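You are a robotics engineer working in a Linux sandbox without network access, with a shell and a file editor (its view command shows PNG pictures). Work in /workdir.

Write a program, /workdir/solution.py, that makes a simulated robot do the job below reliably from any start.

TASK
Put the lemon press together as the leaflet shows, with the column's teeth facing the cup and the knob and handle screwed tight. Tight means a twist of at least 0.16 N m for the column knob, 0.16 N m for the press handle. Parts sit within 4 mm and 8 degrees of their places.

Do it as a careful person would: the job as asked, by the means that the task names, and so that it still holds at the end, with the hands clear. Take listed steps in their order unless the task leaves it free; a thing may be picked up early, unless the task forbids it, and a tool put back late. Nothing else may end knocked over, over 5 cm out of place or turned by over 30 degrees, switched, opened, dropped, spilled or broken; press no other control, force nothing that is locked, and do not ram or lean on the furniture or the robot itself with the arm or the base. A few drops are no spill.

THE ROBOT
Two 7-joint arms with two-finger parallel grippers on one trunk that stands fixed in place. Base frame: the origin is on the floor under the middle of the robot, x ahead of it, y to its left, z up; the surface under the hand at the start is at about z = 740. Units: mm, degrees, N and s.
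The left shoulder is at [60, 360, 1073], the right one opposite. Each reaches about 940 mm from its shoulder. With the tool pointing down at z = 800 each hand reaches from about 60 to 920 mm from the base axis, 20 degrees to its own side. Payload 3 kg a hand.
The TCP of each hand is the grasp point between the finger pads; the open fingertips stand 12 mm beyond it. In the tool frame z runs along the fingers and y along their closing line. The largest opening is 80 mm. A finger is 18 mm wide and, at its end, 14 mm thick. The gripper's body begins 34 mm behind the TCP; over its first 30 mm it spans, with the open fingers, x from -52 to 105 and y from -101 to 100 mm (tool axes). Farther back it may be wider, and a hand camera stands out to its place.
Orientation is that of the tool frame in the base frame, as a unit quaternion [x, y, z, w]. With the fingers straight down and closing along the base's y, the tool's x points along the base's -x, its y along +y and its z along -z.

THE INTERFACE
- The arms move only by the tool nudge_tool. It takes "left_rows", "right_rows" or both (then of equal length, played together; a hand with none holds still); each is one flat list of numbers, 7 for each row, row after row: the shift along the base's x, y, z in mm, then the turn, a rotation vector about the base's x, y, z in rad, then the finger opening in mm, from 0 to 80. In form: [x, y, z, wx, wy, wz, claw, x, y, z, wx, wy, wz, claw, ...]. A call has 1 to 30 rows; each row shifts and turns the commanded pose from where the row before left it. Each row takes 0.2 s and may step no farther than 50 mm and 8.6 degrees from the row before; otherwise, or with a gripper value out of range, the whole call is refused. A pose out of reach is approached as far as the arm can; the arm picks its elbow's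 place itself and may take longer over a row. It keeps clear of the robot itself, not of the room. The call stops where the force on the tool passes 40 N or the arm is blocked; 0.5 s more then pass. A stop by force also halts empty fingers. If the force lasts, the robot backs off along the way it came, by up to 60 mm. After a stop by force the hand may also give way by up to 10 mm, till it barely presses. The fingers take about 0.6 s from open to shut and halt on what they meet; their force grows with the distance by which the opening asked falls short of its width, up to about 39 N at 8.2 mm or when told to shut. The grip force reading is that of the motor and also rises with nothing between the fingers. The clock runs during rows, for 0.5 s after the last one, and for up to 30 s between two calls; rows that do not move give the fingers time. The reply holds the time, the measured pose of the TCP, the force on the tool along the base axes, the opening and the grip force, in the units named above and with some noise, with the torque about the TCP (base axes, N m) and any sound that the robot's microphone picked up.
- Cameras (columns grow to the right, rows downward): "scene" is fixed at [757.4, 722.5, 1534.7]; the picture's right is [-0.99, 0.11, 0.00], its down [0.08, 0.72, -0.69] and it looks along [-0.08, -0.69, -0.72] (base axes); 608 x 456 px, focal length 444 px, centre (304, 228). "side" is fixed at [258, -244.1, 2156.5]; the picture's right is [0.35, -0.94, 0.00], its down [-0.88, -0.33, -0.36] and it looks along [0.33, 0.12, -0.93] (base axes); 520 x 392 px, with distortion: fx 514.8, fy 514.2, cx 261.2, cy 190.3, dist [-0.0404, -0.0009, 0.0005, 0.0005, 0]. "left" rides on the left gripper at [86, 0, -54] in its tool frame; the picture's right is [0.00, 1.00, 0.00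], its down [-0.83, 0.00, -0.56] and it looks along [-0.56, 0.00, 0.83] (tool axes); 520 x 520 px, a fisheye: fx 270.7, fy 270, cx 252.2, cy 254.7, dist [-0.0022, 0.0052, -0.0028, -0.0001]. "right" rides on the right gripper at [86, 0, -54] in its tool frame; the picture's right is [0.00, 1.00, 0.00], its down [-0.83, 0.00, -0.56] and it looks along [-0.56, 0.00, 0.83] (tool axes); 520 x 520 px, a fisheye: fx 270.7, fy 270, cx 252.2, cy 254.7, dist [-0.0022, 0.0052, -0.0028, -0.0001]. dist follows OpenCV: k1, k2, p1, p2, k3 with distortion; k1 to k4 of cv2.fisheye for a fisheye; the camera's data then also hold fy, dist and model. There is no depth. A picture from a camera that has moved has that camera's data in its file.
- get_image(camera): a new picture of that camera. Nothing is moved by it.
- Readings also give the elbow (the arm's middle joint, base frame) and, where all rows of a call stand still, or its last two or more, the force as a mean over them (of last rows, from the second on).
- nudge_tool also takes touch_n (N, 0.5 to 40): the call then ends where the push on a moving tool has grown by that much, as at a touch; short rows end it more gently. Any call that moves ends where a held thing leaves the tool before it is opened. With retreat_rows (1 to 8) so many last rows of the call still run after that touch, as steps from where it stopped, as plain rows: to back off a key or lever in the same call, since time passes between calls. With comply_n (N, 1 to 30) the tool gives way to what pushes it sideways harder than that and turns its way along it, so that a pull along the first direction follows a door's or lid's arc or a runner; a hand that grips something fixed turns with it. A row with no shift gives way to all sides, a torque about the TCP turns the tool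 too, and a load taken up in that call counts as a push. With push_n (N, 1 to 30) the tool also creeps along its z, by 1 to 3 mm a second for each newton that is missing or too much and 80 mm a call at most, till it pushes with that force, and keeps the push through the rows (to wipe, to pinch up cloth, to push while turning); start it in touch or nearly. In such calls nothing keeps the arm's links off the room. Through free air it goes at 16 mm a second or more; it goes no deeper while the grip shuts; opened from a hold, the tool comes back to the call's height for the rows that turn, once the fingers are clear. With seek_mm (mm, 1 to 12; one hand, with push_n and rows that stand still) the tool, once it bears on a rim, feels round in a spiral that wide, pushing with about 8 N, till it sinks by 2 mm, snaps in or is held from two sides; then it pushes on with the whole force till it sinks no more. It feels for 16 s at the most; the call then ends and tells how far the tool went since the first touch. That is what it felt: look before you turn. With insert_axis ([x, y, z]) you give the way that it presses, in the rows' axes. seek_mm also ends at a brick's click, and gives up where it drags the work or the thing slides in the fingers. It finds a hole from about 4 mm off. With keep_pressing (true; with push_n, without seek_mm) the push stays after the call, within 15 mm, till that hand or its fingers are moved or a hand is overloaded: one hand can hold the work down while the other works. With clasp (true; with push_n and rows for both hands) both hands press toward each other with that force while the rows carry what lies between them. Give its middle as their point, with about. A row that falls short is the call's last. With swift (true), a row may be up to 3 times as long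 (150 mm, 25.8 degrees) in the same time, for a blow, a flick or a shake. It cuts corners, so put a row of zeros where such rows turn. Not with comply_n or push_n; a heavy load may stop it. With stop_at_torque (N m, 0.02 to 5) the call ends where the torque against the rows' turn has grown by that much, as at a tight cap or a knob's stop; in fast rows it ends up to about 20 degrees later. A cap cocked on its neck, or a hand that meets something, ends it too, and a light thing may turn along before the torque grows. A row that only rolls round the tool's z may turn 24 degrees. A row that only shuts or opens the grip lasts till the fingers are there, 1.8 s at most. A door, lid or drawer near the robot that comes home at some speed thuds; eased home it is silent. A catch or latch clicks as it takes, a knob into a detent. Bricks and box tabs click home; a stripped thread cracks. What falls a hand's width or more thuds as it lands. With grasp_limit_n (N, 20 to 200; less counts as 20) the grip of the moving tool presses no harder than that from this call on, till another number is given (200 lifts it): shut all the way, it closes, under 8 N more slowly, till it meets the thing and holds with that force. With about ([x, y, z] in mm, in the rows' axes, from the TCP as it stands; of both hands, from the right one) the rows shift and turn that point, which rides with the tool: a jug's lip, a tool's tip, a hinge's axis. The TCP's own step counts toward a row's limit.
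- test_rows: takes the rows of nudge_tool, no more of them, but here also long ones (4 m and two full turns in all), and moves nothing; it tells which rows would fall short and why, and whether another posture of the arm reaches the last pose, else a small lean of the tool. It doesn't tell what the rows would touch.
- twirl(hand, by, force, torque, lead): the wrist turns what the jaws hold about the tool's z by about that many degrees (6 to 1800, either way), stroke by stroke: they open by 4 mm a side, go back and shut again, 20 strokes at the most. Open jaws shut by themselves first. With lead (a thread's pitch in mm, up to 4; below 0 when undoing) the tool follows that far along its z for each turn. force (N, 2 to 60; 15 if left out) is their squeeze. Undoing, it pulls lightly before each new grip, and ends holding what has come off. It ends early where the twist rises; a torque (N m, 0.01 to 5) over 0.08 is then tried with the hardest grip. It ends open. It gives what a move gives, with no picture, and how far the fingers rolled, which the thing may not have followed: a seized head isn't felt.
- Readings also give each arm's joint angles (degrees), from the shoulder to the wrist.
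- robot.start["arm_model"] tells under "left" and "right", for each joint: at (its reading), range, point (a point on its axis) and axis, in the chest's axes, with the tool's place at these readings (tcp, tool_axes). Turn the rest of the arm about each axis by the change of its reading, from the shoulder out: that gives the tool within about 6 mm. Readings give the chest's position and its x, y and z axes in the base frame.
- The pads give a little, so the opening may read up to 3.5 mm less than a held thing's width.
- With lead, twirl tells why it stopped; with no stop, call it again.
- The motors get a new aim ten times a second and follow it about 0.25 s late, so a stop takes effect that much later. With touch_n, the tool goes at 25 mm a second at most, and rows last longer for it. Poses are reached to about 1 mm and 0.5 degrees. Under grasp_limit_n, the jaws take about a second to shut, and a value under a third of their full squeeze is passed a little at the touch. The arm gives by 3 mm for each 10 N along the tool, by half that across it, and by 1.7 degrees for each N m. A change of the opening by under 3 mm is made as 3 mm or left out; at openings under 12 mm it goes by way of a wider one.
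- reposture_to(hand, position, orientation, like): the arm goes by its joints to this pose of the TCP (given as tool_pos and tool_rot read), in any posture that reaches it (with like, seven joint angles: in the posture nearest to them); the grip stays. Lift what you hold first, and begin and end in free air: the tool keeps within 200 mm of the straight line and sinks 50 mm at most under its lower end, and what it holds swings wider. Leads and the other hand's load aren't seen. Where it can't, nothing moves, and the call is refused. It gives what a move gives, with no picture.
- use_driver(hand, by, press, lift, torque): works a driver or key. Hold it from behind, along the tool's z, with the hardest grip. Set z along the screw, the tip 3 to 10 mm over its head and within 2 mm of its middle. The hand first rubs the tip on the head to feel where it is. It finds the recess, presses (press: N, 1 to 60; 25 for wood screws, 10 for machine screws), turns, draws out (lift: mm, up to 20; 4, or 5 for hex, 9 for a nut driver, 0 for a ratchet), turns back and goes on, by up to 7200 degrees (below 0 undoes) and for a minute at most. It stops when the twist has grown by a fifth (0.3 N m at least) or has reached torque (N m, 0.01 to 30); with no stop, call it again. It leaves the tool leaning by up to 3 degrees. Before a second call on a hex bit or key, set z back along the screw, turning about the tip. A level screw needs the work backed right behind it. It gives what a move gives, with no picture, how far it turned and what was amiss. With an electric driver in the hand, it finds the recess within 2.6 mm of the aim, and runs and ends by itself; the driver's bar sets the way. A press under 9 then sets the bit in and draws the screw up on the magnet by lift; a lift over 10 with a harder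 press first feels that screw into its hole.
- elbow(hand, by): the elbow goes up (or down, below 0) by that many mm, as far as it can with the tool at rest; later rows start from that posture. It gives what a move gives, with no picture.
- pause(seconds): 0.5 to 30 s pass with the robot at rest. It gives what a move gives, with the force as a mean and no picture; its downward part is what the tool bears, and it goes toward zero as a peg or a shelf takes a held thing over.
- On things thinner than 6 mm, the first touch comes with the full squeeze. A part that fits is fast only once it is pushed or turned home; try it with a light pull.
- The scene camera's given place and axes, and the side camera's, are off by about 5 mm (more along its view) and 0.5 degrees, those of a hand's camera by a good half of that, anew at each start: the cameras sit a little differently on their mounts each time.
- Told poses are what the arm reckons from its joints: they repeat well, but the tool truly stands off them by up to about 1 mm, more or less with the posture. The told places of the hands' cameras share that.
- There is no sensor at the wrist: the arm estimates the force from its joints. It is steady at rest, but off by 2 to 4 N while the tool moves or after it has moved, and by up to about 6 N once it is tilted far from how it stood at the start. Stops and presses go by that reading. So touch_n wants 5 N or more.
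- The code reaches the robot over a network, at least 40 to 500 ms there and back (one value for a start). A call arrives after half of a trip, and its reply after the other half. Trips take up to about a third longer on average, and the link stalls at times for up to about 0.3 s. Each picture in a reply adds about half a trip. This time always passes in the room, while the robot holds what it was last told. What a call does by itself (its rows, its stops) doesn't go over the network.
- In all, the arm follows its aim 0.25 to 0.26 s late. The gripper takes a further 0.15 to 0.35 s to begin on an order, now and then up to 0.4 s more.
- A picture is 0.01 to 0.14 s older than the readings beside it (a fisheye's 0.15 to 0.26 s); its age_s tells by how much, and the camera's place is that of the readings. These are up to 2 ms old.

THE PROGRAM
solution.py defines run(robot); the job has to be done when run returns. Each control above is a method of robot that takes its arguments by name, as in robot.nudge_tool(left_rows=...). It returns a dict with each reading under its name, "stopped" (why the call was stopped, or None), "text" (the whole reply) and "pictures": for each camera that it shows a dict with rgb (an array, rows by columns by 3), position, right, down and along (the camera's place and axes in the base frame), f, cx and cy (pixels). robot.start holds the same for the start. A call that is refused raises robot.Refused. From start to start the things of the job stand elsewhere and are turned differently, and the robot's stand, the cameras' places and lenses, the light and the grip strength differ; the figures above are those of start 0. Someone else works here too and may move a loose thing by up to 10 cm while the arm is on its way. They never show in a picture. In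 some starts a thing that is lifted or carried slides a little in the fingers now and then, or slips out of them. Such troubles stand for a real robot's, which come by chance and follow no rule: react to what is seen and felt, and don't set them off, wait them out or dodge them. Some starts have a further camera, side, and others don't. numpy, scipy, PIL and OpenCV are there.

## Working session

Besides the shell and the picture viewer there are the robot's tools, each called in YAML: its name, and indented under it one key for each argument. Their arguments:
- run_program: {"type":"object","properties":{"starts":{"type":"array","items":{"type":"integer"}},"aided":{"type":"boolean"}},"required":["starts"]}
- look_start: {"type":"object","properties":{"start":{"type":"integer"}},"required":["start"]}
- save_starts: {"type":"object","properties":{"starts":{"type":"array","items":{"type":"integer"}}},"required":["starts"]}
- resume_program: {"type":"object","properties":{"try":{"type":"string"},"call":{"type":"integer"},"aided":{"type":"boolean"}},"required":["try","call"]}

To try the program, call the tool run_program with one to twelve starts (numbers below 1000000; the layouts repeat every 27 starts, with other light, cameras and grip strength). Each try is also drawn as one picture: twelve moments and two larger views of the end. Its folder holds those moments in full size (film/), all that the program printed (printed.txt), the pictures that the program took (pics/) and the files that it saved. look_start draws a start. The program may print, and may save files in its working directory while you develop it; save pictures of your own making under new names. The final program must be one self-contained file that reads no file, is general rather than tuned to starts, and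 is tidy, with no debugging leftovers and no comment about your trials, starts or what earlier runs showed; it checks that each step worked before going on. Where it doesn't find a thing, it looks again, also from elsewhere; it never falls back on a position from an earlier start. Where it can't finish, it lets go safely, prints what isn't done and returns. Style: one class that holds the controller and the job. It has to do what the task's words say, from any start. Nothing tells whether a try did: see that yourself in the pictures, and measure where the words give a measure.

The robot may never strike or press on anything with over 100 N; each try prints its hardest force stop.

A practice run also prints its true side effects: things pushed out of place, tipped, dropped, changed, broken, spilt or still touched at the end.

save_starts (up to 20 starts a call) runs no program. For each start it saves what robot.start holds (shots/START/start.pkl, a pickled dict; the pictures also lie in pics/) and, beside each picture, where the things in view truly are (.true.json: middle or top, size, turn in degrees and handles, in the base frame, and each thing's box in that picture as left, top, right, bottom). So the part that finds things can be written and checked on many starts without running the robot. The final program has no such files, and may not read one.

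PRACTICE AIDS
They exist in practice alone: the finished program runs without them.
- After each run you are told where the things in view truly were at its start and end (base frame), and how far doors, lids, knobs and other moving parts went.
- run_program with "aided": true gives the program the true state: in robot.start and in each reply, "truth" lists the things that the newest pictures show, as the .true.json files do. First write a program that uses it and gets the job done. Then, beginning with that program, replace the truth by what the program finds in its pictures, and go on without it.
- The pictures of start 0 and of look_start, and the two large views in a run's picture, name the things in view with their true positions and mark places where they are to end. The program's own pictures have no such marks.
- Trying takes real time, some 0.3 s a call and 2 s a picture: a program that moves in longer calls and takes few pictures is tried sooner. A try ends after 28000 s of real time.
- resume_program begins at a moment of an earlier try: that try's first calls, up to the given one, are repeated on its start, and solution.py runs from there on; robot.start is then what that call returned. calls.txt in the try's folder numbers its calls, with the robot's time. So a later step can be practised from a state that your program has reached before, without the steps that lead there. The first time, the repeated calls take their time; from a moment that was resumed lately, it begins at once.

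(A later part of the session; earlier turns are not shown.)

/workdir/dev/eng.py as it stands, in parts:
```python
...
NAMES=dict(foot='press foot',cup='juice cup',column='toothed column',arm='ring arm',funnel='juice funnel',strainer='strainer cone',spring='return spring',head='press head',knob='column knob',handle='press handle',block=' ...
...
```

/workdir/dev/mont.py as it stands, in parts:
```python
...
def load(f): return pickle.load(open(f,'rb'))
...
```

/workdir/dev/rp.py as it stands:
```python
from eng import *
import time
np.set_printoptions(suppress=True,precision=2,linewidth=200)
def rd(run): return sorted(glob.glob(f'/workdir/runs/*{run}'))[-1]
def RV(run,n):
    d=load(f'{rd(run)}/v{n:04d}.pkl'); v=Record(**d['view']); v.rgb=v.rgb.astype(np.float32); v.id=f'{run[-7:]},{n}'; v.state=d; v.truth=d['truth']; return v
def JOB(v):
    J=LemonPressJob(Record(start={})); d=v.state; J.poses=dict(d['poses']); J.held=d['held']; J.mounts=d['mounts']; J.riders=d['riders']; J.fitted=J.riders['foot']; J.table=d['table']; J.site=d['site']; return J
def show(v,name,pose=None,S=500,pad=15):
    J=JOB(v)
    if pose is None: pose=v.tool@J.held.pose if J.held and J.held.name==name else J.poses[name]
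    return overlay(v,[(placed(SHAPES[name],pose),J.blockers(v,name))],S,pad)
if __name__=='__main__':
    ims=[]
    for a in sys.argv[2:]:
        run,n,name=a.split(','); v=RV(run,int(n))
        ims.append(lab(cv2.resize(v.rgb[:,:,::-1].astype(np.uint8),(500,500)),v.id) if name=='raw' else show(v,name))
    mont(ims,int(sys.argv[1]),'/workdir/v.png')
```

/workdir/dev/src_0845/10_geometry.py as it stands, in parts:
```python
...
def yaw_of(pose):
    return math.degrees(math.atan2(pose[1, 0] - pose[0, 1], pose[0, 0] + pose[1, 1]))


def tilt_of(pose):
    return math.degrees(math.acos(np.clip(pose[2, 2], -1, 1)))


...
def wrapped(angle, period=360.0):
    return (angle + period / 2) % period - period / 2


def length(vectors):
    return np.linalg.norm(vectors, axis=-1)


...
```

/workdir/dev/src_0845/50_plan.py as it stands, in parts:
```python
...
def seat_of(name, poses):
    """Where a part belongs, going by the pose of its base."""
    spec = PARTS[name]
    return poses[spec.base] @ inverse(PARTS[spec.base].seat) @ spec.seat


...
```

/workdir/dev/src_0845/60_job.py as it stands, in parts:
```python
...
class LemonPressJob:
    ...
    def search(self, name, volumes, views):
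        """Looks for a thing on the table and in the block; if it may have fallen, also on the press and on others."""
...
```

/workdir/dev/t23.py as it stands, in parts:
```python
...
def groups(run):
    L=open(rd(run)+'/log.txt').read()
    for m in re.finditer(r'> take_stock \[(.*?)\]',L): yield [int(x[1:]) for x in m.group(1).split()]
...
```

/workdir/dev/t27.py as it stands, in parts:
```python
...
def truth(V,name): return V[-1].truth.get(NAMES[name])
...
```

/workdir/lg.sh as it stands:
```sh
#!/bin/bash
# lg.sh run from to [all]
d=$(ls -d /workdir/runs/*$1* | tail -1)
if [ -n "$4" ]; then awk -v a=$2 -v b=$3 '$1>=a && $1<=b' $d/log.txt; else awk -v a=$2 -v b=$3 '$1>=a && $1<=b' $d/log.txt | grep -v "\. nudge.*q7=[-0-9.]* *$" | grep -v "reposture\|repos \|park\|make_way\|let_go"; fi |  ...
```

```bash
cd /workdir; grep "!!\|next_plan\|JOLT\|take_stock =\|find_on_press" runs/053_start155/log.txt | cut -c1-190 | tail -42
```

```text
  22   38.1   < take_stock = None 
  23   38.1 next_plan  = <foot left cost 0.9 goal(722.0,22.0,740.0 y-100.0 t0.0) hold(-0.0,0.0,55.0 y-0.0 t12.0)>  cpu20
  50  107.1 next_plan  = <cup left cost 0.0 goal(655.0,35.2,753.2 y-39.9 t0.1) hold(0.0,0.0,40.0 y0.0 t0.0)> 
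  90  166.8   < take_stock = None cup
  91  166.8 next_plan  = <column left cost 1.5 goal(724.1,22.9,753.0 y-100.2 t0.2) hold(0.0,-0.0,176.0 y0.0 t24.0)> 
 131  227.8   < take_stock = None cup column
 132  227.8 next_plan  = <arm left cost 0.9 goal(724.0,23.6,835.3 y-100.3 t0.3) hold(-35.5,-90.5,14.0 y-60.0 t0.0)> 
 169  286.6   < take_stock = None cup column arm
 170  286.6 next_plan  = <funnel right cost 3.6 goal(656.2,35.0,811.6 y-100.0 t2.1) hold(54.0,0.0,46.0 y180.0 t12.0)> 
 211  348.3   < take_stock = None cup column arm funnel
 212  348.3 next_plan  = <strainer right cost 3.4 goal(654.7,35.4,848.9 y5.8 t2.7) hold(-0.0,0.0,24.0 y120.0 t12.0)> 
 252  412.1     find_on_press funnel [v241 v243 v246 v248 v250] = m0.69 s0.38(657.5,34.3,810.4 y-99.4 t3.3) 
 252  412.1   < take_stock = None cup column arm funnel strainer
 253  412.1 next_plan  = <spring left cost 6.0 goal(724.6,23.2,881.4 y-10.0 t0.3) hold(-0.0,-0.0,33.0 y-45.0 t12.0)> 
 255  418.8       !! the spring is not where it was
 283  468.4     find_on_press spring [v281 v279 v277 v265] = m0.35 s0.60(722.1,17.5,863.7 y-99.9 t3.4) 
 283  468.4     find_on_press funnel [v281 v279 v277 v265] = m0.72 s0.42(656.0,35.4,810.9 y-97.9 t2.7) 
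 283  468.4     find_on_press strainer [v281 v279 v277 v265] = m0.64 s0.58(654.2,35.3,848.8 y-97.9 t2.7)  cpu16
 283  468.4   < take_stock = None cup column arm funnel strainer cpu17
 284  468.4 next_plan  = <handle left cost 4.4 goal(730.0,250.0,740.0 y-90.0 t0.0) hold(-0.0,0.0,100.0 y45.0 t36.0)>  cpu4
 312  534.3 next_plan  = <spring left cost 10.1 goal(723.5,21.0,881.0 y-9.9 t0.3) hold(0.0,0.0,33.0 y-75.0 t36.0)> 
 346  589.6     find_on_press funnel [v336 v338 v340 v342 v344] = m0.71 s0.42(655.7,34.7,810.9 y-98.5 t1.6) 
 346  589.6     find_on_press strainer [v336 v338 v340 v342 v344] = m0.64 s0.54(654.8,35.2,848.9 y-98.5 t1.6)  cpu19
 346  589.6   < take_stock = None cup column arm funnel strainer spring cpu21
 347  589.6 next_plan  = <head right cost 1.1 goal(722.7,23.6,896.6 y-100.4 t0.5) hold(0.0,-36.0,37.0 y90.0 t0.0)> 
 386  669.0     find_on_press funnel [v376 v378 v380 v382 v384] = m0.67 s0.31(656.8,34.2,810.6 y-99.9 t2.5) 
 386  669.0     find_on_press strainer [v376 v378 v380 v382 v384] = m0.65 s0.36(655.3,34.8,848.6 y-99.9 t2.5)  cpu18
 386  669.0   < take_stock = None cup column arm spring funnel strainer head cpu20
 387  669.0 next_plan  = <knob left cost 0.8 goal(721.6,22.5,949.5 y4.7 t0.7) hold(-0.0,-0.0,16.0 y15.0 t0.0)> 
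 588 1052.4     find_on_press funnel [v578 v580 v582 v584 v586] = m0.72 s0.31(655.8,34.7,811.3 y-99.4 t1.5) 
 588 1052.4     find_on_press strainer [v578 v580 v582 v584 v586] = m0.71 s0.35(655.1,35.3,849.3 y-99.4 t1.5)  cpu14
 588 1052.4   < take_stock = None cup column arm spring head funnel strainer knob cpu16
 589 1052.4 next_plan  = <handle left cost 0.6 goal(714.1,-17.6,938.8 y-115.2 t1.8) hold(0.0,0.0,100.0 y105.0 t0.0)> 
 738 1330.3     find_on_press funnel [v728 v730 v732 v734 v736] = m0.75 s0.34(655.6,36.2,812.4 y-99.8 t0.5) 
 738 1330.3     find_on_press strainer [v728 v730 v732 v734 v736] = m0.65 s0.27(655.8,36.5,850.4 y-99.8 t0.5)  cpu14
 738 1330.3   < take_stock = None cup column arm spring head knob handle cpu16
 739 1330.3 next_plan  = <funnel left cost 17.2 goal(705.0,-175.0,740.0 y180.0 t0.0) hold(54.0,0.0,46.0 y0.0 t48.0)>  cpu6
 756 1378.9     !! the funnel slipped out of the fingers
 784 1430.8     find_on_press funnel [v780 v778 v782 v766] = m0.37 s0.45(647.2,20.3,811.6 y-94.3 t5.2) 
 810 1504.4     find_on_press funnel [v806 v804 v808 v802] = m0.38 s0.48(647.1,20.8,811.9 y-95.5 t7.1) 
 836 1578.8     find_on_press funnel [v832 v830 v834 v818] = m0.41 s0.49(646.9,20.9,812.2 y-95.5 t7.0) 
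 836 1578.8   !! the cameras did not find the funnel
```

```bash
cd /workdir; grep "!!\|next_plan\|JOLT\|take_stock =\|find_on_press" runs/053_start149/log.txt | cut -c1-190 | tail -72
```

```text
  22   38.2   < take_stock = None 
  23   38.2 next_plan  = <foot left cost 0.9 goal(700.0,22.0,740.0 y-100.0 t0.0) hold(0.0,-0.0,55.0 y-0.0 t12.0)>  cpu17
  51  106.1 next_plan  = <cup left cost 0.3 goal(631.3,34.6,752.8 y-40.2 t0.1) hold(0.0,0.0,40.0 y60.0 t0.0)> 
  87  160.9   < take_stock = None cup
  88  160.9 next_plan  = <column left cost 1.4 goal(700.4,22.7,752.9 y-100.1 t0.3) hold(0.0,-0.0,176.0 y-0.0 t12.0)> 
 127  217.1   < take_stock = None cup column
 128  217.1 next_plan  = <arm left cost 0.7 goal(700.5,22.2,835.6 y-100.5 t0.4) hold(41.0,-70.0,14.0 y90.0 t0.0)> 
 165  274.1   < take_stock = None cup column arm
 166  274.1 next_plan  = <funnel right cost 3.4 goal(632.5,34.5,811.5 y-100.0 t2.2) hold(54.0,0.0,46.0 y180.0 t12.0)> 
 213  335.8   < take_stock = None cup column arm funnel
 214  335.8 next_plan  = <strainer left cost 8.6 goal(631.8,34.9,849.0 y5.7 t2.2) hold(-0.0,-0.0,24.0 y-165.0 t48.0)> 
 254  396.2     find_on_press funnel [v244 v246 v248 v250 v252] = m0.68 s0.40(631.1,34.5,810.3 y-97.9 t0.5) 
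 254  396.2   < take_stock = None cup column arm funnel strainer
 255  396.2 next_plan  = <spring left cost 6.0 goal(699.6,22.4,881.8 y-9.8 t0.4) hold(-0.0,0.0,33.0 y-90.0 t12.0)> 
 293  450.6     find_on_press funnel [v283 v285 v287 v289 v291] = m0.64 s0.42(632.0,34.7,810.9 y-98.3 t1.1) 
 293  450.6     find_on_press strainer [v283 v285 v287 v289 v291] = m0.58 s0.59(631.3,34.9,848.9 y-98.3 t1.1)  cpu18
 293  450.6   < take_stock = None cup column arm funnel strainer spring cpu20
 294  450.6 next_plan  = <head right cost 1.1 goal(699.0,22.5,897.6 y-100.5 t0.6) hold(0.0,-36.0,37.0 y-90.0 t0.0)> 
 338  532.4     find_on_press funnel [v324 v326 v331 v333 v336] = m0.64 s0.25(633.2,34.2,810.3 y-98.3 t2.3) 
 338  532.4     find_on_press strainer [v324 v326 v331 v333 v336] = m0.63 s0.28(631.6,34.4,848.3 y-98.3 t2.3)  cpu17
 338  532.4   < take_stock = None cup column arm spring funnel strainer head cpu18
 339  532.4 next_plan  = <knob right cost 1.1 goal(699.1,22.3,949.0 y109.5 t0.4) hold(0.0,0.0,16.0 y30.0 t0.0)> 
 410  626.4     !! the knob does not go down
 411  626.4 next_plan  = <knob right cost 2.0 goal(705.0,-150.0,740.0 y60.0 t0.0) hold(-0.3,-0.1,16.2 y30.2 t2.5)> 
 463  703.1     find_on_press funnel [v461 v458 v456 v439] = m0.64 s0.31(632.6,34.2,810.2 y-98.5 t1.9) 
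 463  703.1     find_on_press strainer [v461 v458 v456 v439] = m0.61 s0.38(631.3,34.3,848.2 y-98.5 t1.9)  cpu12
 463  703.1   < take_stock = None cup column arm spring head funnel strainer cpu14
 464  703.1 next_plan  = <knob right cost 0.8 goal(698.2,21.9,947.6 y80.0 t0.4) hold(-0.0,0.0,16.0 y75.0 t0.0)> 
 675 1070.1     find_on_press funnel [v664 v666 v668 v670 v673] = m0.64 s0.31(631.7,32.4,809.7 y-98.9 t1.6) 
 675 1070.1     find_on_press strainer [v664 v666 v668 v670 v673] = m0.59 s0.32(634.0,35.7,851.5 y-146.7 t13.9)  cpu14
 675 1070.1   < take_stock = None cup column arm spring head funnel knob cpu16
 676 1070.1 next_plan  = <knob left cost 2.6 goal(705.0,175.0,740.0 y90.0 t0.0) hold(0.0,0.0,16.0 y180.0 t0.0)> 
 710 1320.5 next_plan  = <head right cost 2.2 goal(730.0,-250.0,740.0 y-135.0 t0.0) hold(0.0,-36.0,37.0 y-90.0 t0.0)> 
 749 1370.5 next_plan  = <strainer left cost 6.4 goal(631.0,33.1,847.6 y-143.9 t1.6) hold(0.0,0.0,24.0 y165.0 t12.0)> 
 752 1375.5     !! the strainer is not where it was
 786 1426.7     find_on_press strainer [v784 v781 v779 v762] = m0.60 s0.59(631.0,33.6,847.5 y-99.1 t1.6)  cpu11
 786 1426.7     find_on_press funnel [v784 v781 v779 v762] = m0.68 s0.41(632.5,34.5,809.3 y-98.6 t1.4) 
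 786 1426.7   < take_stock = None cup column arm spring funnel strainer
 787 1426.7 next_plan  = <head right cost 0.8 goal(699.4,21.7,896.1 y-100.0 t0.3) hold(0.0,-36.0,37.0 y-90.0 t0.0)> 
 834 1521.6     find_on_press funnel [v822 v824 v828 v830 v832] = m0.65 s0.25(632.6,34.4,810.1 y-98.4 t1.7) 
 834 1521.6     find_on_press strainer [v822 v824 v828 v830 v832] = m0.61 s0.29(631.4,34.6,848.1 y-98.4 t1.7)  cpu14
 834 1521.6   < take_stock = None cup column arm spring funnel strainer head cpu15
 835 1521.6 next_plan  = <knob left cost 0.7 goal(699.2,22.7,949.5 y79.9 t0.3) hold(0.0,-0.0,16.0 y-60.0 t0.0)> 
1010 1838.6     JOLT@1010[5. 3. 8.]
1011 1840.1     JOLT@1011[-17. -30.  25.]
1038 1884.8     find_on_press funnel [v1028 v1030 v1032 v1034 v1036] = m0.63 s0.33(634.3,34.2,811.5 y-111.0 t3.0) 
1038 1884.8     find_on_press strainer [v1028 v1030 v1032 v1034 v1036] = m0.66 s0.53(637.4,43.7,859.9 y-132.8 t33.4)  cpu13
1038 1884.8   < take_stock = None cup column arm spring head knob cpu14
1039 1884.8 next_plan  = <knob left cost 2.5 goal(705.0,175.0,740.0 y90.0 t0.0) hold(0.0,0.0,16.0 y-165.0 t0.0)>  cpu6
1074 2148.3 next_plan  = <head right cost 2.2 goal(730.0,-250.0,740.0 y-135.0 t0.0) hold(0.0,-36.0,37.0 y-90.0 t0.0)>  cpu4
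1109 2197.4 next_plan  = <strainer left cost 8.4 goal(730.0,275.0,740.0 y-90.0 t0.0) hold(0.0,0.0,24.0 y-0.0 t0.0)>  cpu3
1138 2240.6 next_plan  = <funnel left cost 6.1 goal(632.4,33.2,810.9 y-99.4 t2.1) hold(54.0,-0.0,46.0 y0.0 t12.0)> 
1175 2293.9   < take_stock = None cup column arm spring funnel
1176 2293.9 next_plan  = <strainer left cost 3.3 goal(631.8,34.9,850.0 y-115.1 t2.6) hold(0.0,0.0,24.0 y60.0 t12.0)> 
1212 2346.2     find_on_press funnel [v1202 v1204 v1206 v1208 v1210] = m0.63 s0.45(633.2,34.9,811.7 y-99.6 t2.7) 
1212 2346.2   < take_stock = None cup column arm spring funnel strainer
1213 2346.2 next_plan  = <head right cost 0.8 goal(699.8,22.9,896.4 y-100.2 t0.2) hold(0.0,-36.0,37.0 y-90.0 t0.0)> 
1260 2414.2     find_on_press funnel [v1248 v1250 v1254 v1256 v1258] = m0.62 s0.28(632.7,34.4,810.6 y-100.0 t1.8) 
1260 2414.2     find_on_press strainer [v1248 v1250 v1254 v1256 v1258] = m0.57 s0.28(631.5,34.5,848.6 y-100.0 t1.8)  cpu12
1260 2414.2   < take_stock = None cup column arm spring funnel strainer head cpu14
1261 2414.2 next_plan  = <knob left cost 0.7 goal(699.3,22.5,949.3 y80.0 t0.4) hold(0.0,0.0,16.0 y-60.0 t0.0)> 
1459 2768.9     find_on_press funnel [v1449 v1451 v1453 v1455 v1457] = m0.65 s0.33(632.3,35.1,810.8 y-101.2 t1.3) 
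1459 2768.9     find_on_press strainer [v1449 v1451 v1453 v1455 v1457] = m0.60 s0.31(631.7,35.6,848.8 y-101.2 t1.3)  cpu15
1459 2768.9   < take_stock = None cup column arm spring head funnel strainer knob cpu17
1460 2768.9 next_plan  = <handle left cost 2.6 goal(730.0,300.0,740.0 y-60.0 t0.0) hold(0.0,0.0,100.0 y45.0 t24.0)> 
1490 2825.9 next_plan  = <handle left cost 0.1 goal(691.3,-17.5,939.1 y-85.1 t2.3) hold(-0.0,0.0,100.0 y90.0 t0.0)> 
1634 3068.2     find_on_press funnel [v1624 v1626 v1628 v1630 v1632] = m0.70 s0.36(632.5,35.3,812.0 y-102.2 t0.9) 
1634 3068.2     find_on_press strainer [v1624 v1626 v1628 v1630 v1632] = m0.67 s0.34(632.8,35.8,850.0 y-102.2 t0.9)  cpu12
1634 3068.2   < take_stock = None cup column arm spring head knob funnel strainer handle cpu13
```

```bash
cd /workdir; W=230 ./lg.sh 053_start155 720 757 | cut -c1-220; grep "locate \(arm\|funnel\|foot\|head\|column\|strainer\)" runs/053_start155/log.txt | cut -c1-200; cd dev; python3 - <<'E'
from rp import *
for n in (586,736):
    v=RV('053_start155',n)
    for k in ('foot','column','arm','funnel','strainer','head'):
        t=v.truth[NAMES[k]]; p=v.state['poses'][k]; print(n,k,t['centre'],t['yaw'],t['tilt'],t['foot_top_z'],'| est',p[:3,3].round(1),round(yaw_of(p),1),round(tilt_of(p),1))
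E
```

```text
 722 1306.8 stroke true [713.0, -18.0, 991.0] y-118.0 t1
 722 1306.8 < screw_down = None 
 738 1330.3 fit m0.77 s0.37 d[-1. -0.4 0.2] r[-0.7 0.6 0. ]
 738 1330.3 locate handle [v728 v730 v732 v734 v736] [1.50 1.50 2 2] 16 = 0.77 (714.3,-16.5,934.7 y-115.2 t1.1) ERR(0.3,1.1,1.5 y3) truetilt 1 z933.0
 738 1330.3 > take_stock [v728 v730 v732 v734 v736]
 738 1330.3 find_on_press funnel [v728 v730 v732 v734 v736] = m0.75 s0.34(655.6,36.2,812.4 y-99.8 t0.5) 
 738 1330.3 find_on_press strainer [v728 v730 v732 v734 v736] = m0.65 s0.27(655.8,36.5,850.4 y-99.8 t0.5) cpu14
 738 1330.3 < take_stock = None cup column arm spring head knob handle cpu16
 738 1330.3 < carry_out = None cpu17
 738 1330.3 feasible [] = None 
 739 1330.3 feasible [<funnel left cost 17.2 goal(705.0,-175.0,740.0 y180.0 t0.0) hold(54.0,0.0,46.0 y0.0 t48.0)> = <funnel left cost 17.2 goal(705.0,-175.0,740.0 y180.0 t0.0) hold(54.0,0.0,46.0 y0.0 t48.0)> 
 739 1330.3 next_plan = <funnel left cost 17.2 goal(705.0,-175.0,740.0 y180.0 t0.0) hold(54.0,0.0,46.0 y0.0 t48.0)> cpu6
 739 1330.3 > carry_out <funnel left cost 17.2 goal(705.0,-175.0,740.0 y180.0 t0.0) hold(54.0,0.0,46.0 y0.0 t48.0)>
 739 1330.3 > grasp <funnel left cost 17.2 goal(705.0,-175.0,740.0 y180.0 t0.0) hold(54.0,0.0,46.0 y0.0 t48.0)>
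 741 1358.3 > watch v741
 741 1358.3 fit m0.80 s0.20 d[-2.4 0.5 0. ] r[-0. 0. -0.1]
 741 1358.3 fit m0.75 s0.14 d[2.6 0.9 0. ] r[0. 0. 0.]
 741 1358.3 fit m0.81 s0.36 d[-0.3 -0.2 0. ] r[-0. -0. 0.3]
 741 1358.3 < watch = None 
 743 1360.6 fit m0.74 s0.28 d[ 0.9 0.3 -0. ] r[-0. -0. -0.4]
 743 1360.6 fit m0.74 s0.28 d[ 0. -0. -0.] r[-0. -0. -0.]
 743 1360.6 locate funnel [v743] [4 0.30 0.30 3] 20 = 0.74 (655.7,35.2,812.4 y-100.2 t0.6) ERR(-0.1,-1.7,-0.7 y-0) truetilt 1 z813.0
 747 1367.0 . nudge l (646.0,-17.2,858.9 y-100.4 t47.2) g32.6/0 F[1.2, 2.1, -0.3] T[-0.16, 0.04, 0.16] q7=-44.5 {'touch_n': 8} 
 748 1368.3 < grasp = None 
 748 1368.3 > lift <funnel left cost 17.2 goal(705.0,-175.0,740.0 y180.0 t0.0) hold(54.0,0.0,46.0 y0.0 t48.0)>
 750 1370.0 fit m0.59 s0.30 d[ 0.5 -0.1 0.3] r[-0. 1.6 -0.1]
 750 1370.0 fit m0.62 s0.27 d[ 2.1 0. -2. ] r[-0.1 -3. -0.3]
 750 1370.0 locate_held [v750] = None inhand [ 3.7 0.3 71.3] world(655.6,37.5,835.0 y-100.2 t0.9) ERR(0.7,-0.1,0.8 y-0) truetilt 0 z834.0
 750 1370.0 < lift = None 
 750 1370.0 > lower <funnel left cost 17.2 goal(705.0,-175.0,740.0 y180.0 t0.0) hold(54.0,0.0,46.0 y0.0 t48.0)>
 751 1372.3 . nudge l (646.8,-16.9,1011.4 y-100.1 t47.1) g0.0/21 F[1.3, 3.1, -3.3] T[-0.01, 0.13, 0.07] q7=-53.1 STOP row 8 (left hand): the held thing left the tool; the commanded pose is now the measured one 
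 752 1374.0 . pause l (646.6,-17.2,1011.3 y-100.2 t47.2) g0.0/21 F[0.5, 2.3, -1.3] T[-0.07, 0.13, 0.07] q7=-53.2 {'seconds': 1} 
 756 1378.9 !! the funnel slipped out of the fingers
  22   38.1     locate foot [v10 v20 v8 v18] [2 0.30 0.01 2] 4 = 0.74 (772.1,47.0,739.9 y-91.1 t0.0) ERR(0.1,-0.1,-0.1 y-0) truetilt 0 z740.0
  22   38.1     locate arm [v8 v4 v10 v6] [2 0.30 0.01 2] 4 = 0.86 (678.7,252.9,740.2 y-34.4 t0.0) ERR(-0.0,0.4,0.2 y-0) truetilt 0 z740.0
  22   38.1     locate head [v20 v10 v18 v14] [2 0.30 0.01 2] 4 = 0.75 (673.4,-90.5,740.2 y-6.2 t0.0) ERR(-1.2,-1.0,0.2 y-0) truetilt 0 z740.0
  22   38.1     locate strainer [v18 v20 v16 v14] [2 0.30 0.01 2] 4 = 0.83 (790.3,-171.7,740.1 y-0.0 t0.0) ERR(-0.7,-1.7,0.1 y99) truetilt 0 z740.0
  22   38.1     locate funnel [v18 v16 v14 v20] [2 0.30 0.01 2] 4 = 0.73 (713.3,-301.6,739.9 y164.8 t0.3) ERR(-1.8,-1.6,-0.1 y-0) truetilt 0 z740.0
  26   73.0     locate foot [v26] [4 0.30 0.30 3] 20 = 0.76 (772.6,46.9,740.3 y-91.4 t0.3) ERR(0.7,-0.0,0.1 y-0) truetilt 0 z740.0
  49  107.1   locate foot [v45 v47] [1.50 1.50 2 2] 16 = 0.74 (724.0,23.2,741.2 y-99.9 t0.1) ERR(0.7,-0.2,1.0 y0) truetilt 0 z740.0
  70  136.2     locate foot [v65 v67 v70] [1.50 0.80 0.70 1.20] = 0.73 (724.1,23.0,741.0 y-100.2 t0.2) ERR(0.9,-0.1,0.9 y-0) truetilt 0 z740.0
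  94  172.2     locate column [v94] [4 0.30 0.30 3] 20 = 0.70 (880.9,243.0,745.5 y7.3 t0.2) ERR(1.9,0.3,-0.6 y0) truetilt 0 z746.0
 109  193.1     locate foot [v105 v107 v109] [1.50 0.80 0.70 1.20] = 0.77 (724.3,24.3,740.6 y-100.1 t0.2) ERR(1.0,1.1,0.5 y-0) truetilt 0 z740.0
 131  227.8   locate column [v121 v123 v125 v127 v129] [1.50 1.50 2 2] 16 = 0.65 (724.3,23.3,752.3 y-100.3 t0.3) ERR(1.0,0.6,0.3 y-0) truetilt 0 z752.0
 135  232.4     locate arm [v135] [4 0.30 0.30 3] 20 = 0.80 (680.9,252.1,740.3 y-35.2 t0.2) ERR(1.6,0.0,0.2 y-1) truetilt 0 z740.0
 149  250.9     locate column [v145 v147 v149] [1.50 0.80 0.70 1.20] = 0.75 (725.4,23.5,752.4 y-100.0 t0.3) ERR(1.8,0.3,0.3 y0) truetilt 0 z752.0
 169  286.6   locate arm [v159 v161 v163 v165 v167] [1.50 1.50 2 2] 16 = 0.74 (724.2,23.0,837.1 y-100.0 t2.1) ERR(0.4,-0.5,0.9 y-0) truetilt 2 z832.0
 174  291.8     locate funnel [v174] [4 0.30 0.30 3] 20 = 0.65 (713.8,-300.4,739.7 y165.1 t0.2) ERR(-1.1,-0.5,-0.3 y0) truetilt 0 z740.0
 192  316.3     locate arm [v187 v189 v192] [1.50 0.80 0.70 1.20] = 0.74 (723.8,22.3,837.4 y-99.7 t2.3) ERR(-0.1,-1.4,0.8 y0) truetilt 2 z832.0
 211  348.3   locate funnel [v200 v202 v205 v207 v209] [1.50 1.50 2 2] 16 = 0.66 (656.5,35.5,811.0 y-99.2 t2.7) ERR(0.6,0.2,0.4 y-0) truetilt 2 z810.0
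 217  356.7     locate strainer [v217] [4 0.30 0.30 3] 20 = 0.73 (791.4,-169.9,740.5 y-0.0 t0.2) ERR(0.4,0.1,0.4 y99) truetilt 0 z740.0
 232  378.1     locate funnel [v228 v230 v232] [1.50 0.80 0.70 1.20] = 0.68 (656.3,35.8,811.8 y-99.5 t2.2) ERR(0.7,0.3,1.3 y-1) truetilt 2 z810.0
 252  412.1   locate strainer [v241 v243 v246 v248 v250] [1.50 1.50 2 2] 16 = 0.63 (655.5,34.5,850.1 y5.5 t2.6) ERR(-0.2,-0.5,1.5 y99) truetilt 2 z847.0
 283  468.4   locate foot [v281 v279 v277 v265] [6 0.30 0.01 4] 18 = 0.58 (723.1,22.0,740.2 y-100.1 t0.2) ERR(-0.1,-1.2,0.1 y-0) truetilt 0 z740.0
 283  468.4   locate head [v281 v279 v275 v277] [6 0.30 0.01 4] 18 = 0.63 (674.3,-90.6,739.7 y-5.8 t0.0) ERR(0.1,-1.1,-0.3 y0) truetilt 0 z740.0
 327  557.2     locate column [v323 v325 v327] [1.50 0.80 0.70 1.20] = 0.63 (724.0,23.2,751.7 y-100.4 t0.5) ERR(0.1,0.5,-0.4 y-0) truetilt 1 z752.0
 351  616.1     locate head [v351] [4 0.30 0.30 3] 20 = 0.70 (674.2,-89.5,740.0 y-6.2 t0.2) ERR(-0.4,0.0,-0.1 y-0) truetilt 0 z740.0
 365  635.9     locate column [v361 v363 v365] [1.50 0.80 0.70 1.20] = 0.65 (723.9,22.6,751.5 y-100.3 t0.7) ERR(-0.3,-0.5,-0.6 y-0) truetilt 1 z752.0
 386  669.0   locate head [v376 v378 v380 v382 v384] [1.50 1.50 2 2] 16 = 0.66 (722.5,22.2,897.9 y-100.2 t1.8) ERR(0.1,0.1,0.8 y-0) truetilt 2 z894.0
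 404  714.5     locate column [v400 v402 v404] [1.50 0.80 0.70 1.20] = 0.65 (724.3,22.6,752.8 y-100.0 t0.7) ERR(0.1,0.0,0.7 y-0) truetilt 1 z752.0
 607 1093.9     locate head [v602 v604 v607] [1.50 0.80 0.70 1.20] = 0.74 (722.6,22.4,899.4 y-100.2 t1.5) ERR(-0.7,0.2,2.6 y-0) truetilt 2 z894.0
 743 1360.6     locate funnel [v743] [4 0.30 0.30 3] 20 = 0.74 (655.7,35.2,812.4 y-100.2 t0.6) ERR(-0.1,-1.7,-0.7 y-0) truetilt 1 z813.0
 784 1430.8   locate foot [v780 v778 v782 v766] [6 0.30 0.01 4] 18 = 0.50 (717.9,17.2,740.1 y-94.5 t0.2) ERR(0.2,-0.3,-0.1 y-1) truetilt 0 z740.0
 784 1430.8   locate strainer [v778 v780 v766 v776] [6 0.30 0.01 4] 18 = 0.35 (655.8,36.5,850.4 y-99.8 t0.5) ERR(9.9,29.7,10.1 y-41) truetilt 82 z840.0
 784 1430.8     locate strainer [v774 v772 v770 v782] [2 0.30 0.01 2] 4 = 0.48 (843.2,-344.4,767.5 y-177.4 t137.6) ERR(185.6,-351.4,-100.5 y-118) truetilt 82 z840.0
 810 1504.4   locate foot [v806 v804 v808 v802] [6 0.30 0.01 4] 18 = 0.50 (717.9,16.9,739.9 y-94.3 t0.2) ERR(0.1,-0.8,-0.3 y-0) truetilt 0 z740.0
 810 1504.4   locate strainer [v800 v798 v808 v796] [6 0.30 0.01 4] 18 = 0.44 (843.2,-344.4,767.5 y-177.4 t137.6) ERR(185.6,-351.4,-100.5 y-118) truetilt 82 z840.0
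 836 1578.8   locate foot [v832 v830 v834 v818] [6 0.30 0.01 4] 18 = 0.55 (717.7,17.0,739.8 y-94.7 t0.2) ERR(-0.1,-0.4,-0.4 y-1) truetilt 0 z740.0
 836 1578.8     locate strainer [v826 v824 v834 v828] [2 0.30 0.01 2] 4 = 0.49 (850.5,-322.8,767.3 y178.7 t130.2) ERR(191.3,-329.4,-101.9 y-122) truetilt 82 z840.0
586 foot [679.0, 31.0, 776.0] -100.0 0 [740.0, 812.0] | est [723.1  22.  740.2] -100.1 0.2
586 column [723.0, 23.0, 853.0] -100.0 0 [752.0, 954.0] | est [724.3  22.6 752.8] -100.0 0.7
586 arm [675.0, 32.0, 848.0] -100.0 2 [832.0, 863.0] | est [722.6  20.1 837. ] -99.6 2.3
586 funnel [653.0, 24.0, 836.0] -99.0 2 [810.0, 862.0] | est [656.8  34.2 810.6] -99.9 2.5
586 strainer [655.0, 35.0, 867.0] -94.0 2 [848.0, 886.0] | est [655.3  34.8 848.6] -99.9 2.5
586 head [679.0, 21.0, 920.0] -100.0 2 [894.0, 946.0] | est [722.5  22.2 897.9] -100.2 1.8
736 foot [679.0, 31.0, 776.0] -100.0 0 [740.0, 812.0] | est [723.1  22.  740.2] -100.1 0.2
736 column [723.0, 23.0, 853.0] -101.0 0 [752.0, 954.0] | est [724.3  22.6 752.8] -100.0 0.7
736 arm [675.0, 33.0, 849.0] -101.0 1 [835.0, 862.0] | est [722.6  20.1 837. ] -99.6 2.3
736 funnel [654.0, 26.0, 837.0] -100.0 1 [813.0, 862.0] | est [655.8  34.7 811.3] -99.4 1.5
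736 strainer [656.0, 36.0, 868.0] -95.0 1 [850.0, 887.0] | est [655.1  35.3 849.3] -99.4 1.5
736 head [679.0, 23.0, 921.0] -103.0 1 [896.0, 945.0] | est [722.6  22.4 899.4] -100.2 1.5
```

```bash
cd /workdir/dev; cat > t74.py <<'E'
from rp import *
import re
R=[]
for d in sorted(sum([glob.glob(f'/workdir/runs/{p}*') for p in sys.argv[1:]],[])):
    L=open(d+'/log.txt').read().split('\n'); ids=sorted(int(p[-8:-4]) for p in glob.glob(d+'/v*.pkl'))
    for l in L:
        m=re.search(r'find_on_press funnel .* = m(\S+) s\S+\(([-\d.]+),([-\d.]+),([-\d.]+) y(\S+) t(\S+)\)',l)
        if not m: continue
        n=int(l.split()[0]); k=max(i for i in ids if i<=n); st=load(f'{d}/v{k:04d}.pkl')
        if 'funnel' not in st['riders']['foot']: continue
        mt,x,y,z,yaw,t=map(float,m.groups()); seat=seat_of('funnel',st['poses']); e=np.array([x,y,z])-seat[:3,3]
        tr=st['truth']; ty=wrapped(tr[NAMES['funnel']]['yaw']-tr[NAMES['foot']]['yaw']) if tr else 0
        R.append((length(e),wrapped(yaw-yaw_of(seat)),ty,d[-12:],n,e.round(1),mt))
R.sort(key=lambda r:-r[0]); print(len(R),np.percentile([r[0] for r in R],[50,90,99]))
for r in R[:8]: print(r)
R.sort(key=lambda r:-abs(r[1]))
for r in R[:10]: print(r)
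E
python3 t74.py 047 049 050 053; cd ..;  W=200 ./lg.sh 053_start149 352 410 | grep -v "fit m" | cut -c1-200
```

```text
266 [1.44 2.54 3.64]
(np.float64(4.744109941306528), -0.1806026519249997, 0.0, '053_start155', 738, array([1. , 4.5, 1.2]), 0.75)
(np.float64(3.9901324214397746), -1.2571824023243892, 0.0, '049_start102', 418, array([-1.7, -3.6, -0.3]), 0.69)
(np.float64(3.678955274592834), -1.7661762665181016, -1.0, '/047_start89', 821, array([-3.3,  1.6,  0.6]), 0.61)
(np.float64(3.6236086387233706), 0.8611756789389347, 0.0, '049_start101', 542, array([-0.3, -1.2, -3.4]), 0.68)
(np.float64(3.3784100127221497), -0.280602651924994, 1.0, '053_start155', 386, array([ 2.2,  2.5, -0.6]), 0.67)
(np.float64(3.314941901643565), 1.7718138616581882, 0.0, '/049_start97', 332, array([-2.3, -0.9, -2.2]), 0.65)
(np.float64(3.2248707950836435), 0.5935239818669515, 1.0, '050_start119', 292, array([-0.6, -0.1, -3.2]), 0.66)
(np.float64(3.2177103462250627), 0.219397348075006, 1.0, '053_start155', 588, array([1.2, 3. , 0.1]), 0.72)
(np.float64(1.4763634850296532), 17.774620414840342, 18.0, '053_start145', 376, array([-0.3,  0.9, -1.1]), 0.67)
(np.float64(2.2487724192006566), -11.582718001155229, -10.0, '053_start149', 1038, array([1.9, 1. , 0.6]), 0.63)
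(np.float64(1.858332068533924), 7.316798739412036, 7.0, '/047_start85', 601, array([-1.7,  0.3, -0.6]), 0.74)
(np.float64(1.500573855798308), -2.8253795851596806, -2.0, '053_start145', 331, array([ 0.6,  1. , -0.9]), 0.72)
(np.float64(2.5398051856633725), -2.6228334142271024, -1.0, '/047_start91', 870, array([ 2.4, -0.2,  0.8]), 0.73)
(np.float64(0.688242857441991), -2.2917760555981204, -2.0, '053_start154', 772, array([ 0.3, -0.6,  0.1]), 0.69)
(np.float64(1.6104733305536023), -2.283201260587987, 7.0, '/047_start85', 380, array([-1.3, -0.4, -0.8]), 0.65)
(np.float64(1.3666160257764577), -2.209384316245661, -1.0, '050_start109', 718, array([1.1, 0.5, 0.7]), 0.67)
(np.float64(2.71300231560471), -2.0965236664161466, -2.0, '053_start145', 925, array([1.9, 1.6, 1.1]), 0.75)
(np.float64(0.7285465147776672), -2.0061211526838463, -1.0, '050_start114', 737, array([-0.2,  0.7, -0. ]), 0.65)
 352 566.9 locate_held [v352] = None inhand [-0.2 0. 16. ] world(810.4,-267.6,762.1 y0.0 t0.5) ERR(0.5,0.4,-0.0 y94) truetilt 0 z762.0
 352 566.9 < lift = None 
 352 566.9 > lower <knob right cost 1.1 goal(699.1,22.3,949.0 y109.5 t0.4) hold(0.0,0.0,16.0 y30.0 t0.0)>
 361 578.4 locate_held [v357 v359 v361] = None inhand [ 0.3 -0.1 15.5] world(700.0,22.5,967.8 y109.4 t0.6) ERR(-0.1,0.5,0.7 y94) truetilt 0 z967.0
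 361 578.4 locate column [v357 v359 v361] [1.50 0.80 0.70 1.20] = 0.60 (700.2,23.3,750.2 y-100.2 t0.4) ERR(-0.5,0.0,-1.9 y-0) truetilt 1 z752.0
 364 582.5 . nudge r (698.3,23.3,966.0 y140.0 t0.4) g28.8/34 F[0.0, -0.3, 0.4] T[0.19, 0.12, 0.08] q7=-100.7 {'touch_n': 7} STOP row 4 (right hand): TOUCH
 365 584.0 . pause r (698.4,23.3,966.0 y140.0 t0.5) g28.8/34 F[-0.1, -0.6, 0.5] T[0.25, 0.14, 0.09] q7=-100.7 {'seconds': 1} 
 366 584.0 locate_held [v366] = None inhand [ 0.5 -0.1 15.6] world(698.7,23.2,950.4 y109.9 t0.3) ERR(-0.3,0.2,0.3 y94) truetilt 0 z950.0
 369 586.3 locate_held [v369] = None inhand [ 0.7 -0.2 15.4] world(699.5,22.8,966.1 y109.4 t0.6) ERR(0.4,-0.2,1.0 y93) truetilt 0 z965.0
 369 586.3 locate column [v369] [1.50 0.80 0.70 1.20] = 0.65 (700.1,23.3,750.1 y-100.3 t0.5) ERR(-0.7,0.1,-2.0 y-0) truetilt 1 z752.0
 374 592.0 . nudge r (698.2,22.9,966.3 y140.0 t0.9) g28.8/34 F[0.6, 0.4, 1.1] T[0.1, 0.07, 0.11] q7=-100.9 {'touch_n': 7} STOP row 5 (right hand): TOUCH
 375 593.5 . pause r (698.2,22.9,966.3 y140.0 t0.9) g28.8/34 F[0.5, 0.1, 0.8] T[0.12, 0.07, 0.11] q7=-100.9 {'seconds': 1} 
 376 593.5 locate_held [v376] = None inhand [ 0.8 -0.2 15.5] world(698.8,22.7,950.7 y109.9 t0.6) ERR(-0.3,-0.3,0.6 y94) truetilt 1 z950.0
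 379 595.9 locate_held [v379] = None inhand [ 0.5 -0.1 15.8] world(698.5,22.8,965.5 y109.9 t1.2) ERR(-0.6,-0.2,0.2 y94) truetilt 1 z965.0
 379 595.9 locate column [v379] [1.50 0.80 0.70 1.20] = 0.71 (700.0,23.1,750.0 y-100.3 t0.5) ERR(-0.9,-0.1,-2.0 y-0) truetilt 1 z752.0
 381 598.5 . nudge r (699.3,22.9,966.2 y139.8 t1.8) g28.8/34 F[-0.5, 0.1, 0.0] T[0.1, -0.06, 0.18] q7=-101.2 {'touch_n': 7} STOP row 5 (right hand): TOUCH
 382 600.1 . pause r (699.3,22.9,966.2 y139.6 t1.9) g28.8/34 F[-0.6, 0.3, -0.1] T[0.12, -0.04, 0.16] q7=-101.2 {'seconds': 1} 
 383 600.1 locate_held [v383] = None inhand [ 0.5 -0. 16. ] world(699.3,23.0,950.2 y109.5 t0.3) ERR(-0.7,-0.0,0.1 y93) truetilt 0 z950.0
 387 603.4 locate_held [v387] = None inhand [ 0.5 -0.1 15.9] world(698.1,22.9,966.6 y110.1 t0.4) ERR(-0.9,-0.1,0.5 y93) truetilt 0 z966.0
 387 603.4 locate column [v387] [1.50 0.80 0.70 1.20] = 0.67 (699.9,23.2,750.0 y-100.1 t0.5) ERR(-1.0,0.1,-2.1 y-0) truetilt 1 z752.0
 391 608.1 . nudge r (698.2,22.6,966.2 y140.1 t1.7) g28.8/34 F[0.8, 1.1, 2.0] T[0.13, -0.19, 0.4] q7=-101.5 {'touch_n': 7} STOP row 5 (right hand): TOUCH
 392 609.6 . pause r (698.2,22.5,966.2 y140.1 t1.8) g28.8/34 F[0.5, 0.6, 1.9] T[0.15, -0.16, 0.37] q7=-101.5 {'seconds': 1} 
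 393 609.6 locate_held [v393] = None inhand [ 0.4 0. 16.1] world(698.2,22.6,950.1 y110.0 t0.7) ERR(-0.9,0.6,-0.1 y93) truetilt 1 z950.0
 397 613.0 locate_held [v397] = None inhand [ 0.3 0. 16.1] world(697.7,23.3,966.9 y110.0 t0.8) ERR(-0.4,0.3,0.7 y93) truetilt 1 z966.0
 397 613.0 locate column [v397] [1.50 0.80 0.70 1.20] = 0.70 (699.8,22.9,749.9 y-100.2 t0.5) ERR(-1.1,-0.3,-2.2 y-0) truetilt 1 z752.0
 400 616.7 . nudge r (698.5,23.4,966.3 y140.2 t1.9) g28.8/35 F[1.2, -0.9, 2.0] T[0.16, 0.08, 0.23] q7=-101.6 {'touch_n': 7} STOP row 5 (right hand): TOUCH
 401 618.3 . pause r (698.5,23.4,966.3 y140.2 t1.9) g28.8/34 F[0.7, -0.9, 1.4] T[0.17, 0.06, 0.25] q7=-101.6 {'seconds': 1} 
 402 618.3 locate_held [v402] = None inhand [ 0.4 0.1 16.2] world(698.4,23.5,950.1 y110.1 t0.6) ERR(-0.7,0.6,-0.0 y93) truetilt 1 z950.0
 405 620.6 locate_held [v405] = None inhand [ 0.5 -0. 16.1] world(698.5,23.9,965.9 y109.7 t0.6) ERR(-0.5,-0.1,0.8 y93) truetilt 1 z965.0
 405 620.6 locate column [v405] [1.50 0.80 0.70 1.20] = 0.65 (699.9,23.1,749.9 y-100.2 t0.4) ERR(-0.8,0.1,-2.2 y-0) truetilt 1 z752.0
 407 623.4 . nudge r (698.2,22.4,966.5 y139.9 t1.8) g28.8/34 F[0.5, -0.8, -0.3] T[0.31, 0.07, 0.15] q7=-101.4 {'touch_n': 7} STOP row 5 (right hand): TOUCH
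 408 625.0 . pause r (698.2,22.4,966.5 y139.9 t1.8) g28.8/34 F[0.4, -0.9, -0.8] T[0.34, 0.06, 0.1] q7=-101.3 {'seconds': 1} 
 409 625.0 locate_held [v409] = None inhand [ 0.4 -0.1 16.2] world(698.2,22.5,950.3 y109.7 t0.7) ERR(-0.9,0.6,0.1 y93) truetilt 1 z950.0
 410 626.4 !! the knob does not go down
```

```bash
cd /workdir/dev; cat > t75.py <<'E'
import glob,re,sys,numpy as np
from collections import defaultdict
D=defaultdict(list)
for d in sorted(sum([glob.glob(f'/workdir/runs/{p}*') for p in sys.argv[1:]],[])):
    L=open(d+'/log.txt').read().split('\n'); name=None
    for l in L:
        m=re.search(r'> lower <(\w+) ',l)
        if m: name=m.group(1); base=None
        if '< lower' in l or '!!' in l: 
            if name and base and '< lower' in l: D[name].append((base,held,d[-8:],l.split()[0]))
            name=None
        if name:
            m=re.search(r'locate (\w+) .*ERR\(([-\d.]+),([-\d.]+),([-\d.]+) ',l)
            if m: base=tuple(map(float,m.groups()[1:]))
            m=re.search(r'locate_held .*ERR\(([-\d.]+),([-\d.]+),([-\d.]+) ',l)
            if m: held=tuple(map(float,m.groups()))
for k,v in D.items():
    b=np.array([x[0] for x in v]); h=np.array([x[1] for x in v]); r=h-b
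    print(f'{k:9s} n{len(v)} base z {b[:,2].mean():.1f}±{b[:,2].std():.1f} [{b[:,2].min()},{b[:,2].max()}] held z {h[:,2].mean():.1f}±{h[:,2].std():.1f} [{h[:,2].min()},{h[:,2].max()}] rel {r[:,2].mean():.1f}±{r[:,2].std():.1f} [{r[:,2].min():.1f},{r[:,2].max():.1f}]')
E
python3 t75.py 047 049 050 053; grep -c "does not go down" ../runs/04[79]*/log.txt ../runs/05[03]*/log.txt | grep -v ":0"; grep "locate column" ../runs/053_start149/log.txt | cut -c1-170 | head -20
```

```text
cup       n46 base z 0.5±0.6 [-2.3,1.4] held z 1.1±0.7 [-1.7,2.9] rel 0.5±0.9 [-1.5,4.8]
column    n47 base z 0.1±0.5 [-0.9,1.1] held z 0.2±0.7 [-1.3,1.8] rel 0.2±0.7 [-1.3,2.3]
arm       n47 base z 0.0±0.5 [-1.7,1.3] held z 1.5±0.8 [0.2,3.2] rel 1.5±0.8 [-0.6,2.9]
funnel    n50 base z 0.5±0.7 [-0.8,2.3] held z 1.9±1.3 [0.3,7.4] rel 1.3±1.6 [-0.7,7.1]
strainer  n50 base z 1.4±0.6 [-0.3,2.3] held z 2.2±0.9 [-0.5,5.2] rel 0.9±0.9 [-1.5,3.9]
spring    n47 base z -0.2±0.6 [-1.4,1.2] held z 1.9±1.1 [-0.2,5.7] rel 2.1±1.2 [-0.2,6.5]
head      n51 base z -0.4±0.6 [-2.0,0.5] held z 1.3±0.9 [-0.9,3.4] rel 1.7±0.9 [-0.1,4.5]
knob      n50 base z -0.2±0.5 [-1.6,0.9] held z 0.8±0.7 [-0.9,2.1] rel 1.1±0.7 [-0.6,2.2]
handle    n46 base z 1.0±0.7 [-0.9,2.7] held z 0.4±0.5 [-0.6,1.4] rel -0.6±0.8 [-2.1,1.2]
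../runs/047_start85/log.txt:1
../runs/047_start91/log.txt:1
../runs/053_start149/log.txt:1
  91  165.9     locate column [v91] [4 0.30 0.30 3] 20 = 0.75 (859.4,367.6,745.9 y34.9 t0.2) ERR(0.1,-0.7,-0.1 y-0) truetilt 0 z746.0
 127  217.1   locate column [v116 v119 v121 v123 v125] [1.50 1.50 2 2] 16 = 0.63 (700.5,22.8,752.6 y-100.5 t0.4) ERR(0.5,-0.9,0.5 y-1) truetilt 0 z752.0
 145  240.0     locate column [v141 v143 v145] [1.50 0.80 0.70 1.20] = 0.70 (700.0,23.2,752.9 y-99.8 t0.4) ERR(-0.3,-0.4,0.8 y0) truetilt 0 z752.0
 272  419.6     locate column [v268 v270 v272] [1.50 0.80 0.70 1.20] = 0.55 (700.4,23.0,752.7 y-100.5 t0.6) ERR(-0.6,0.7,0.6 y-1) truetilt 1 z752.0
 315  496.0     locate column [v311 v313 v315] [1.50 0.80 0.70 1.20] = 0.63 (700.2,23.0,751.0 y-100.5 t0.4) ERR(-0.4,-0.3,-1.0 y-1) truetilt 1 z752.0
 361  578.4     locate column [v357 v359 v361] [1.50 0.80 0.70 1.20] = 0.60 (700.2,23.3,750.2 y-100.2 t0.4) ERR(-0.5,0.0,-1.9 y-0) truetilt 1 z752.0
 369  586.3     locate column [v369] [1.50 0.80 0.70 1.20] = 0.65 (700.1,23.3,750.1 y-100.3 t0.5) ERR(-0.7,0.1,-2.0 y-0) truetilt 1 z752.0
 379  595.9     locate column [v379] [1.50 0.80 0.70 1.20] = 0.71 (700.0,23.1,750.0 y-100.3 t0.5) ERR(-0.9,-0.1,-2.0 y-0) truetilt 1 z752.0
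 387  603.4     locate column [v387] [1.50 0.80 0.70 1.20] = 0.67 (699.9,23.2,750.0 y-100.1 t0.5) ERR(-1.0,0.1,-2.1 y-0) truetilt 1 z752.0
 397  613.0     locate column [v397] [1.50 0.80 0.70 1.20] = 0.70 (699.8,22.9,749.9 y-100.2 t0.5) ERR(-1.1,-0.3,-2.2 y-0) truetilt 1 z752.0
 405  620.6     locate column [v405] [1.50 0.80 0.70 1.20] = 0.65 (699.9,23.1,749.9 y-100.2 t0.4) ERR(-0.8,0.1,-2.2 y-0) truetilt 1 z752.0
 488  745.4     locate column [v484 v486 v488] [1.50 0.80 0.70 1.20] = 0.64 (700.0,21.8,751.3 y-99.9 t0.3) ERR(-0.4,-0.5,-0.7 y0) truetilt 1 z752.0
 814 1487.8     locate column [v810 v812 v814] [1.50 0.80 0.70 1.20] = 0.65 (700.1,22.9,751.5 y-100.1 t0.3) ERR(-0.4,-0.2,-0.5 y-0) truetilt 1 z752.0
 850 1557.5     locate column [v846 v848 v850] [1.50 0.80 0.70 1.20] = 0.59 (700.3,23.1,751.4 y-100.2 t0.2) ERR(-0.0,-0.0,-0.6 y-0) truetilt 1 z752.0
1238 2378.2     locate column [v1234 v1236 v1238] [1.50 0.80 0.70 1.20] = 0.68 (700.3,23.3,751.3 y-100.0 t0.4) ERR(-0.2,-0.1,-0.7 y-0) truetilt 1 z752.0
1278 2450.8     locate column [v1274 v1276 v1278] [1.50 0.80 0.70 1.20] = 0.55 (700.4,23.3,751.8 y-99.9 t0.2) ERR(0.2,0.1,-0.2 y0) truetilt 1 z752.0
```

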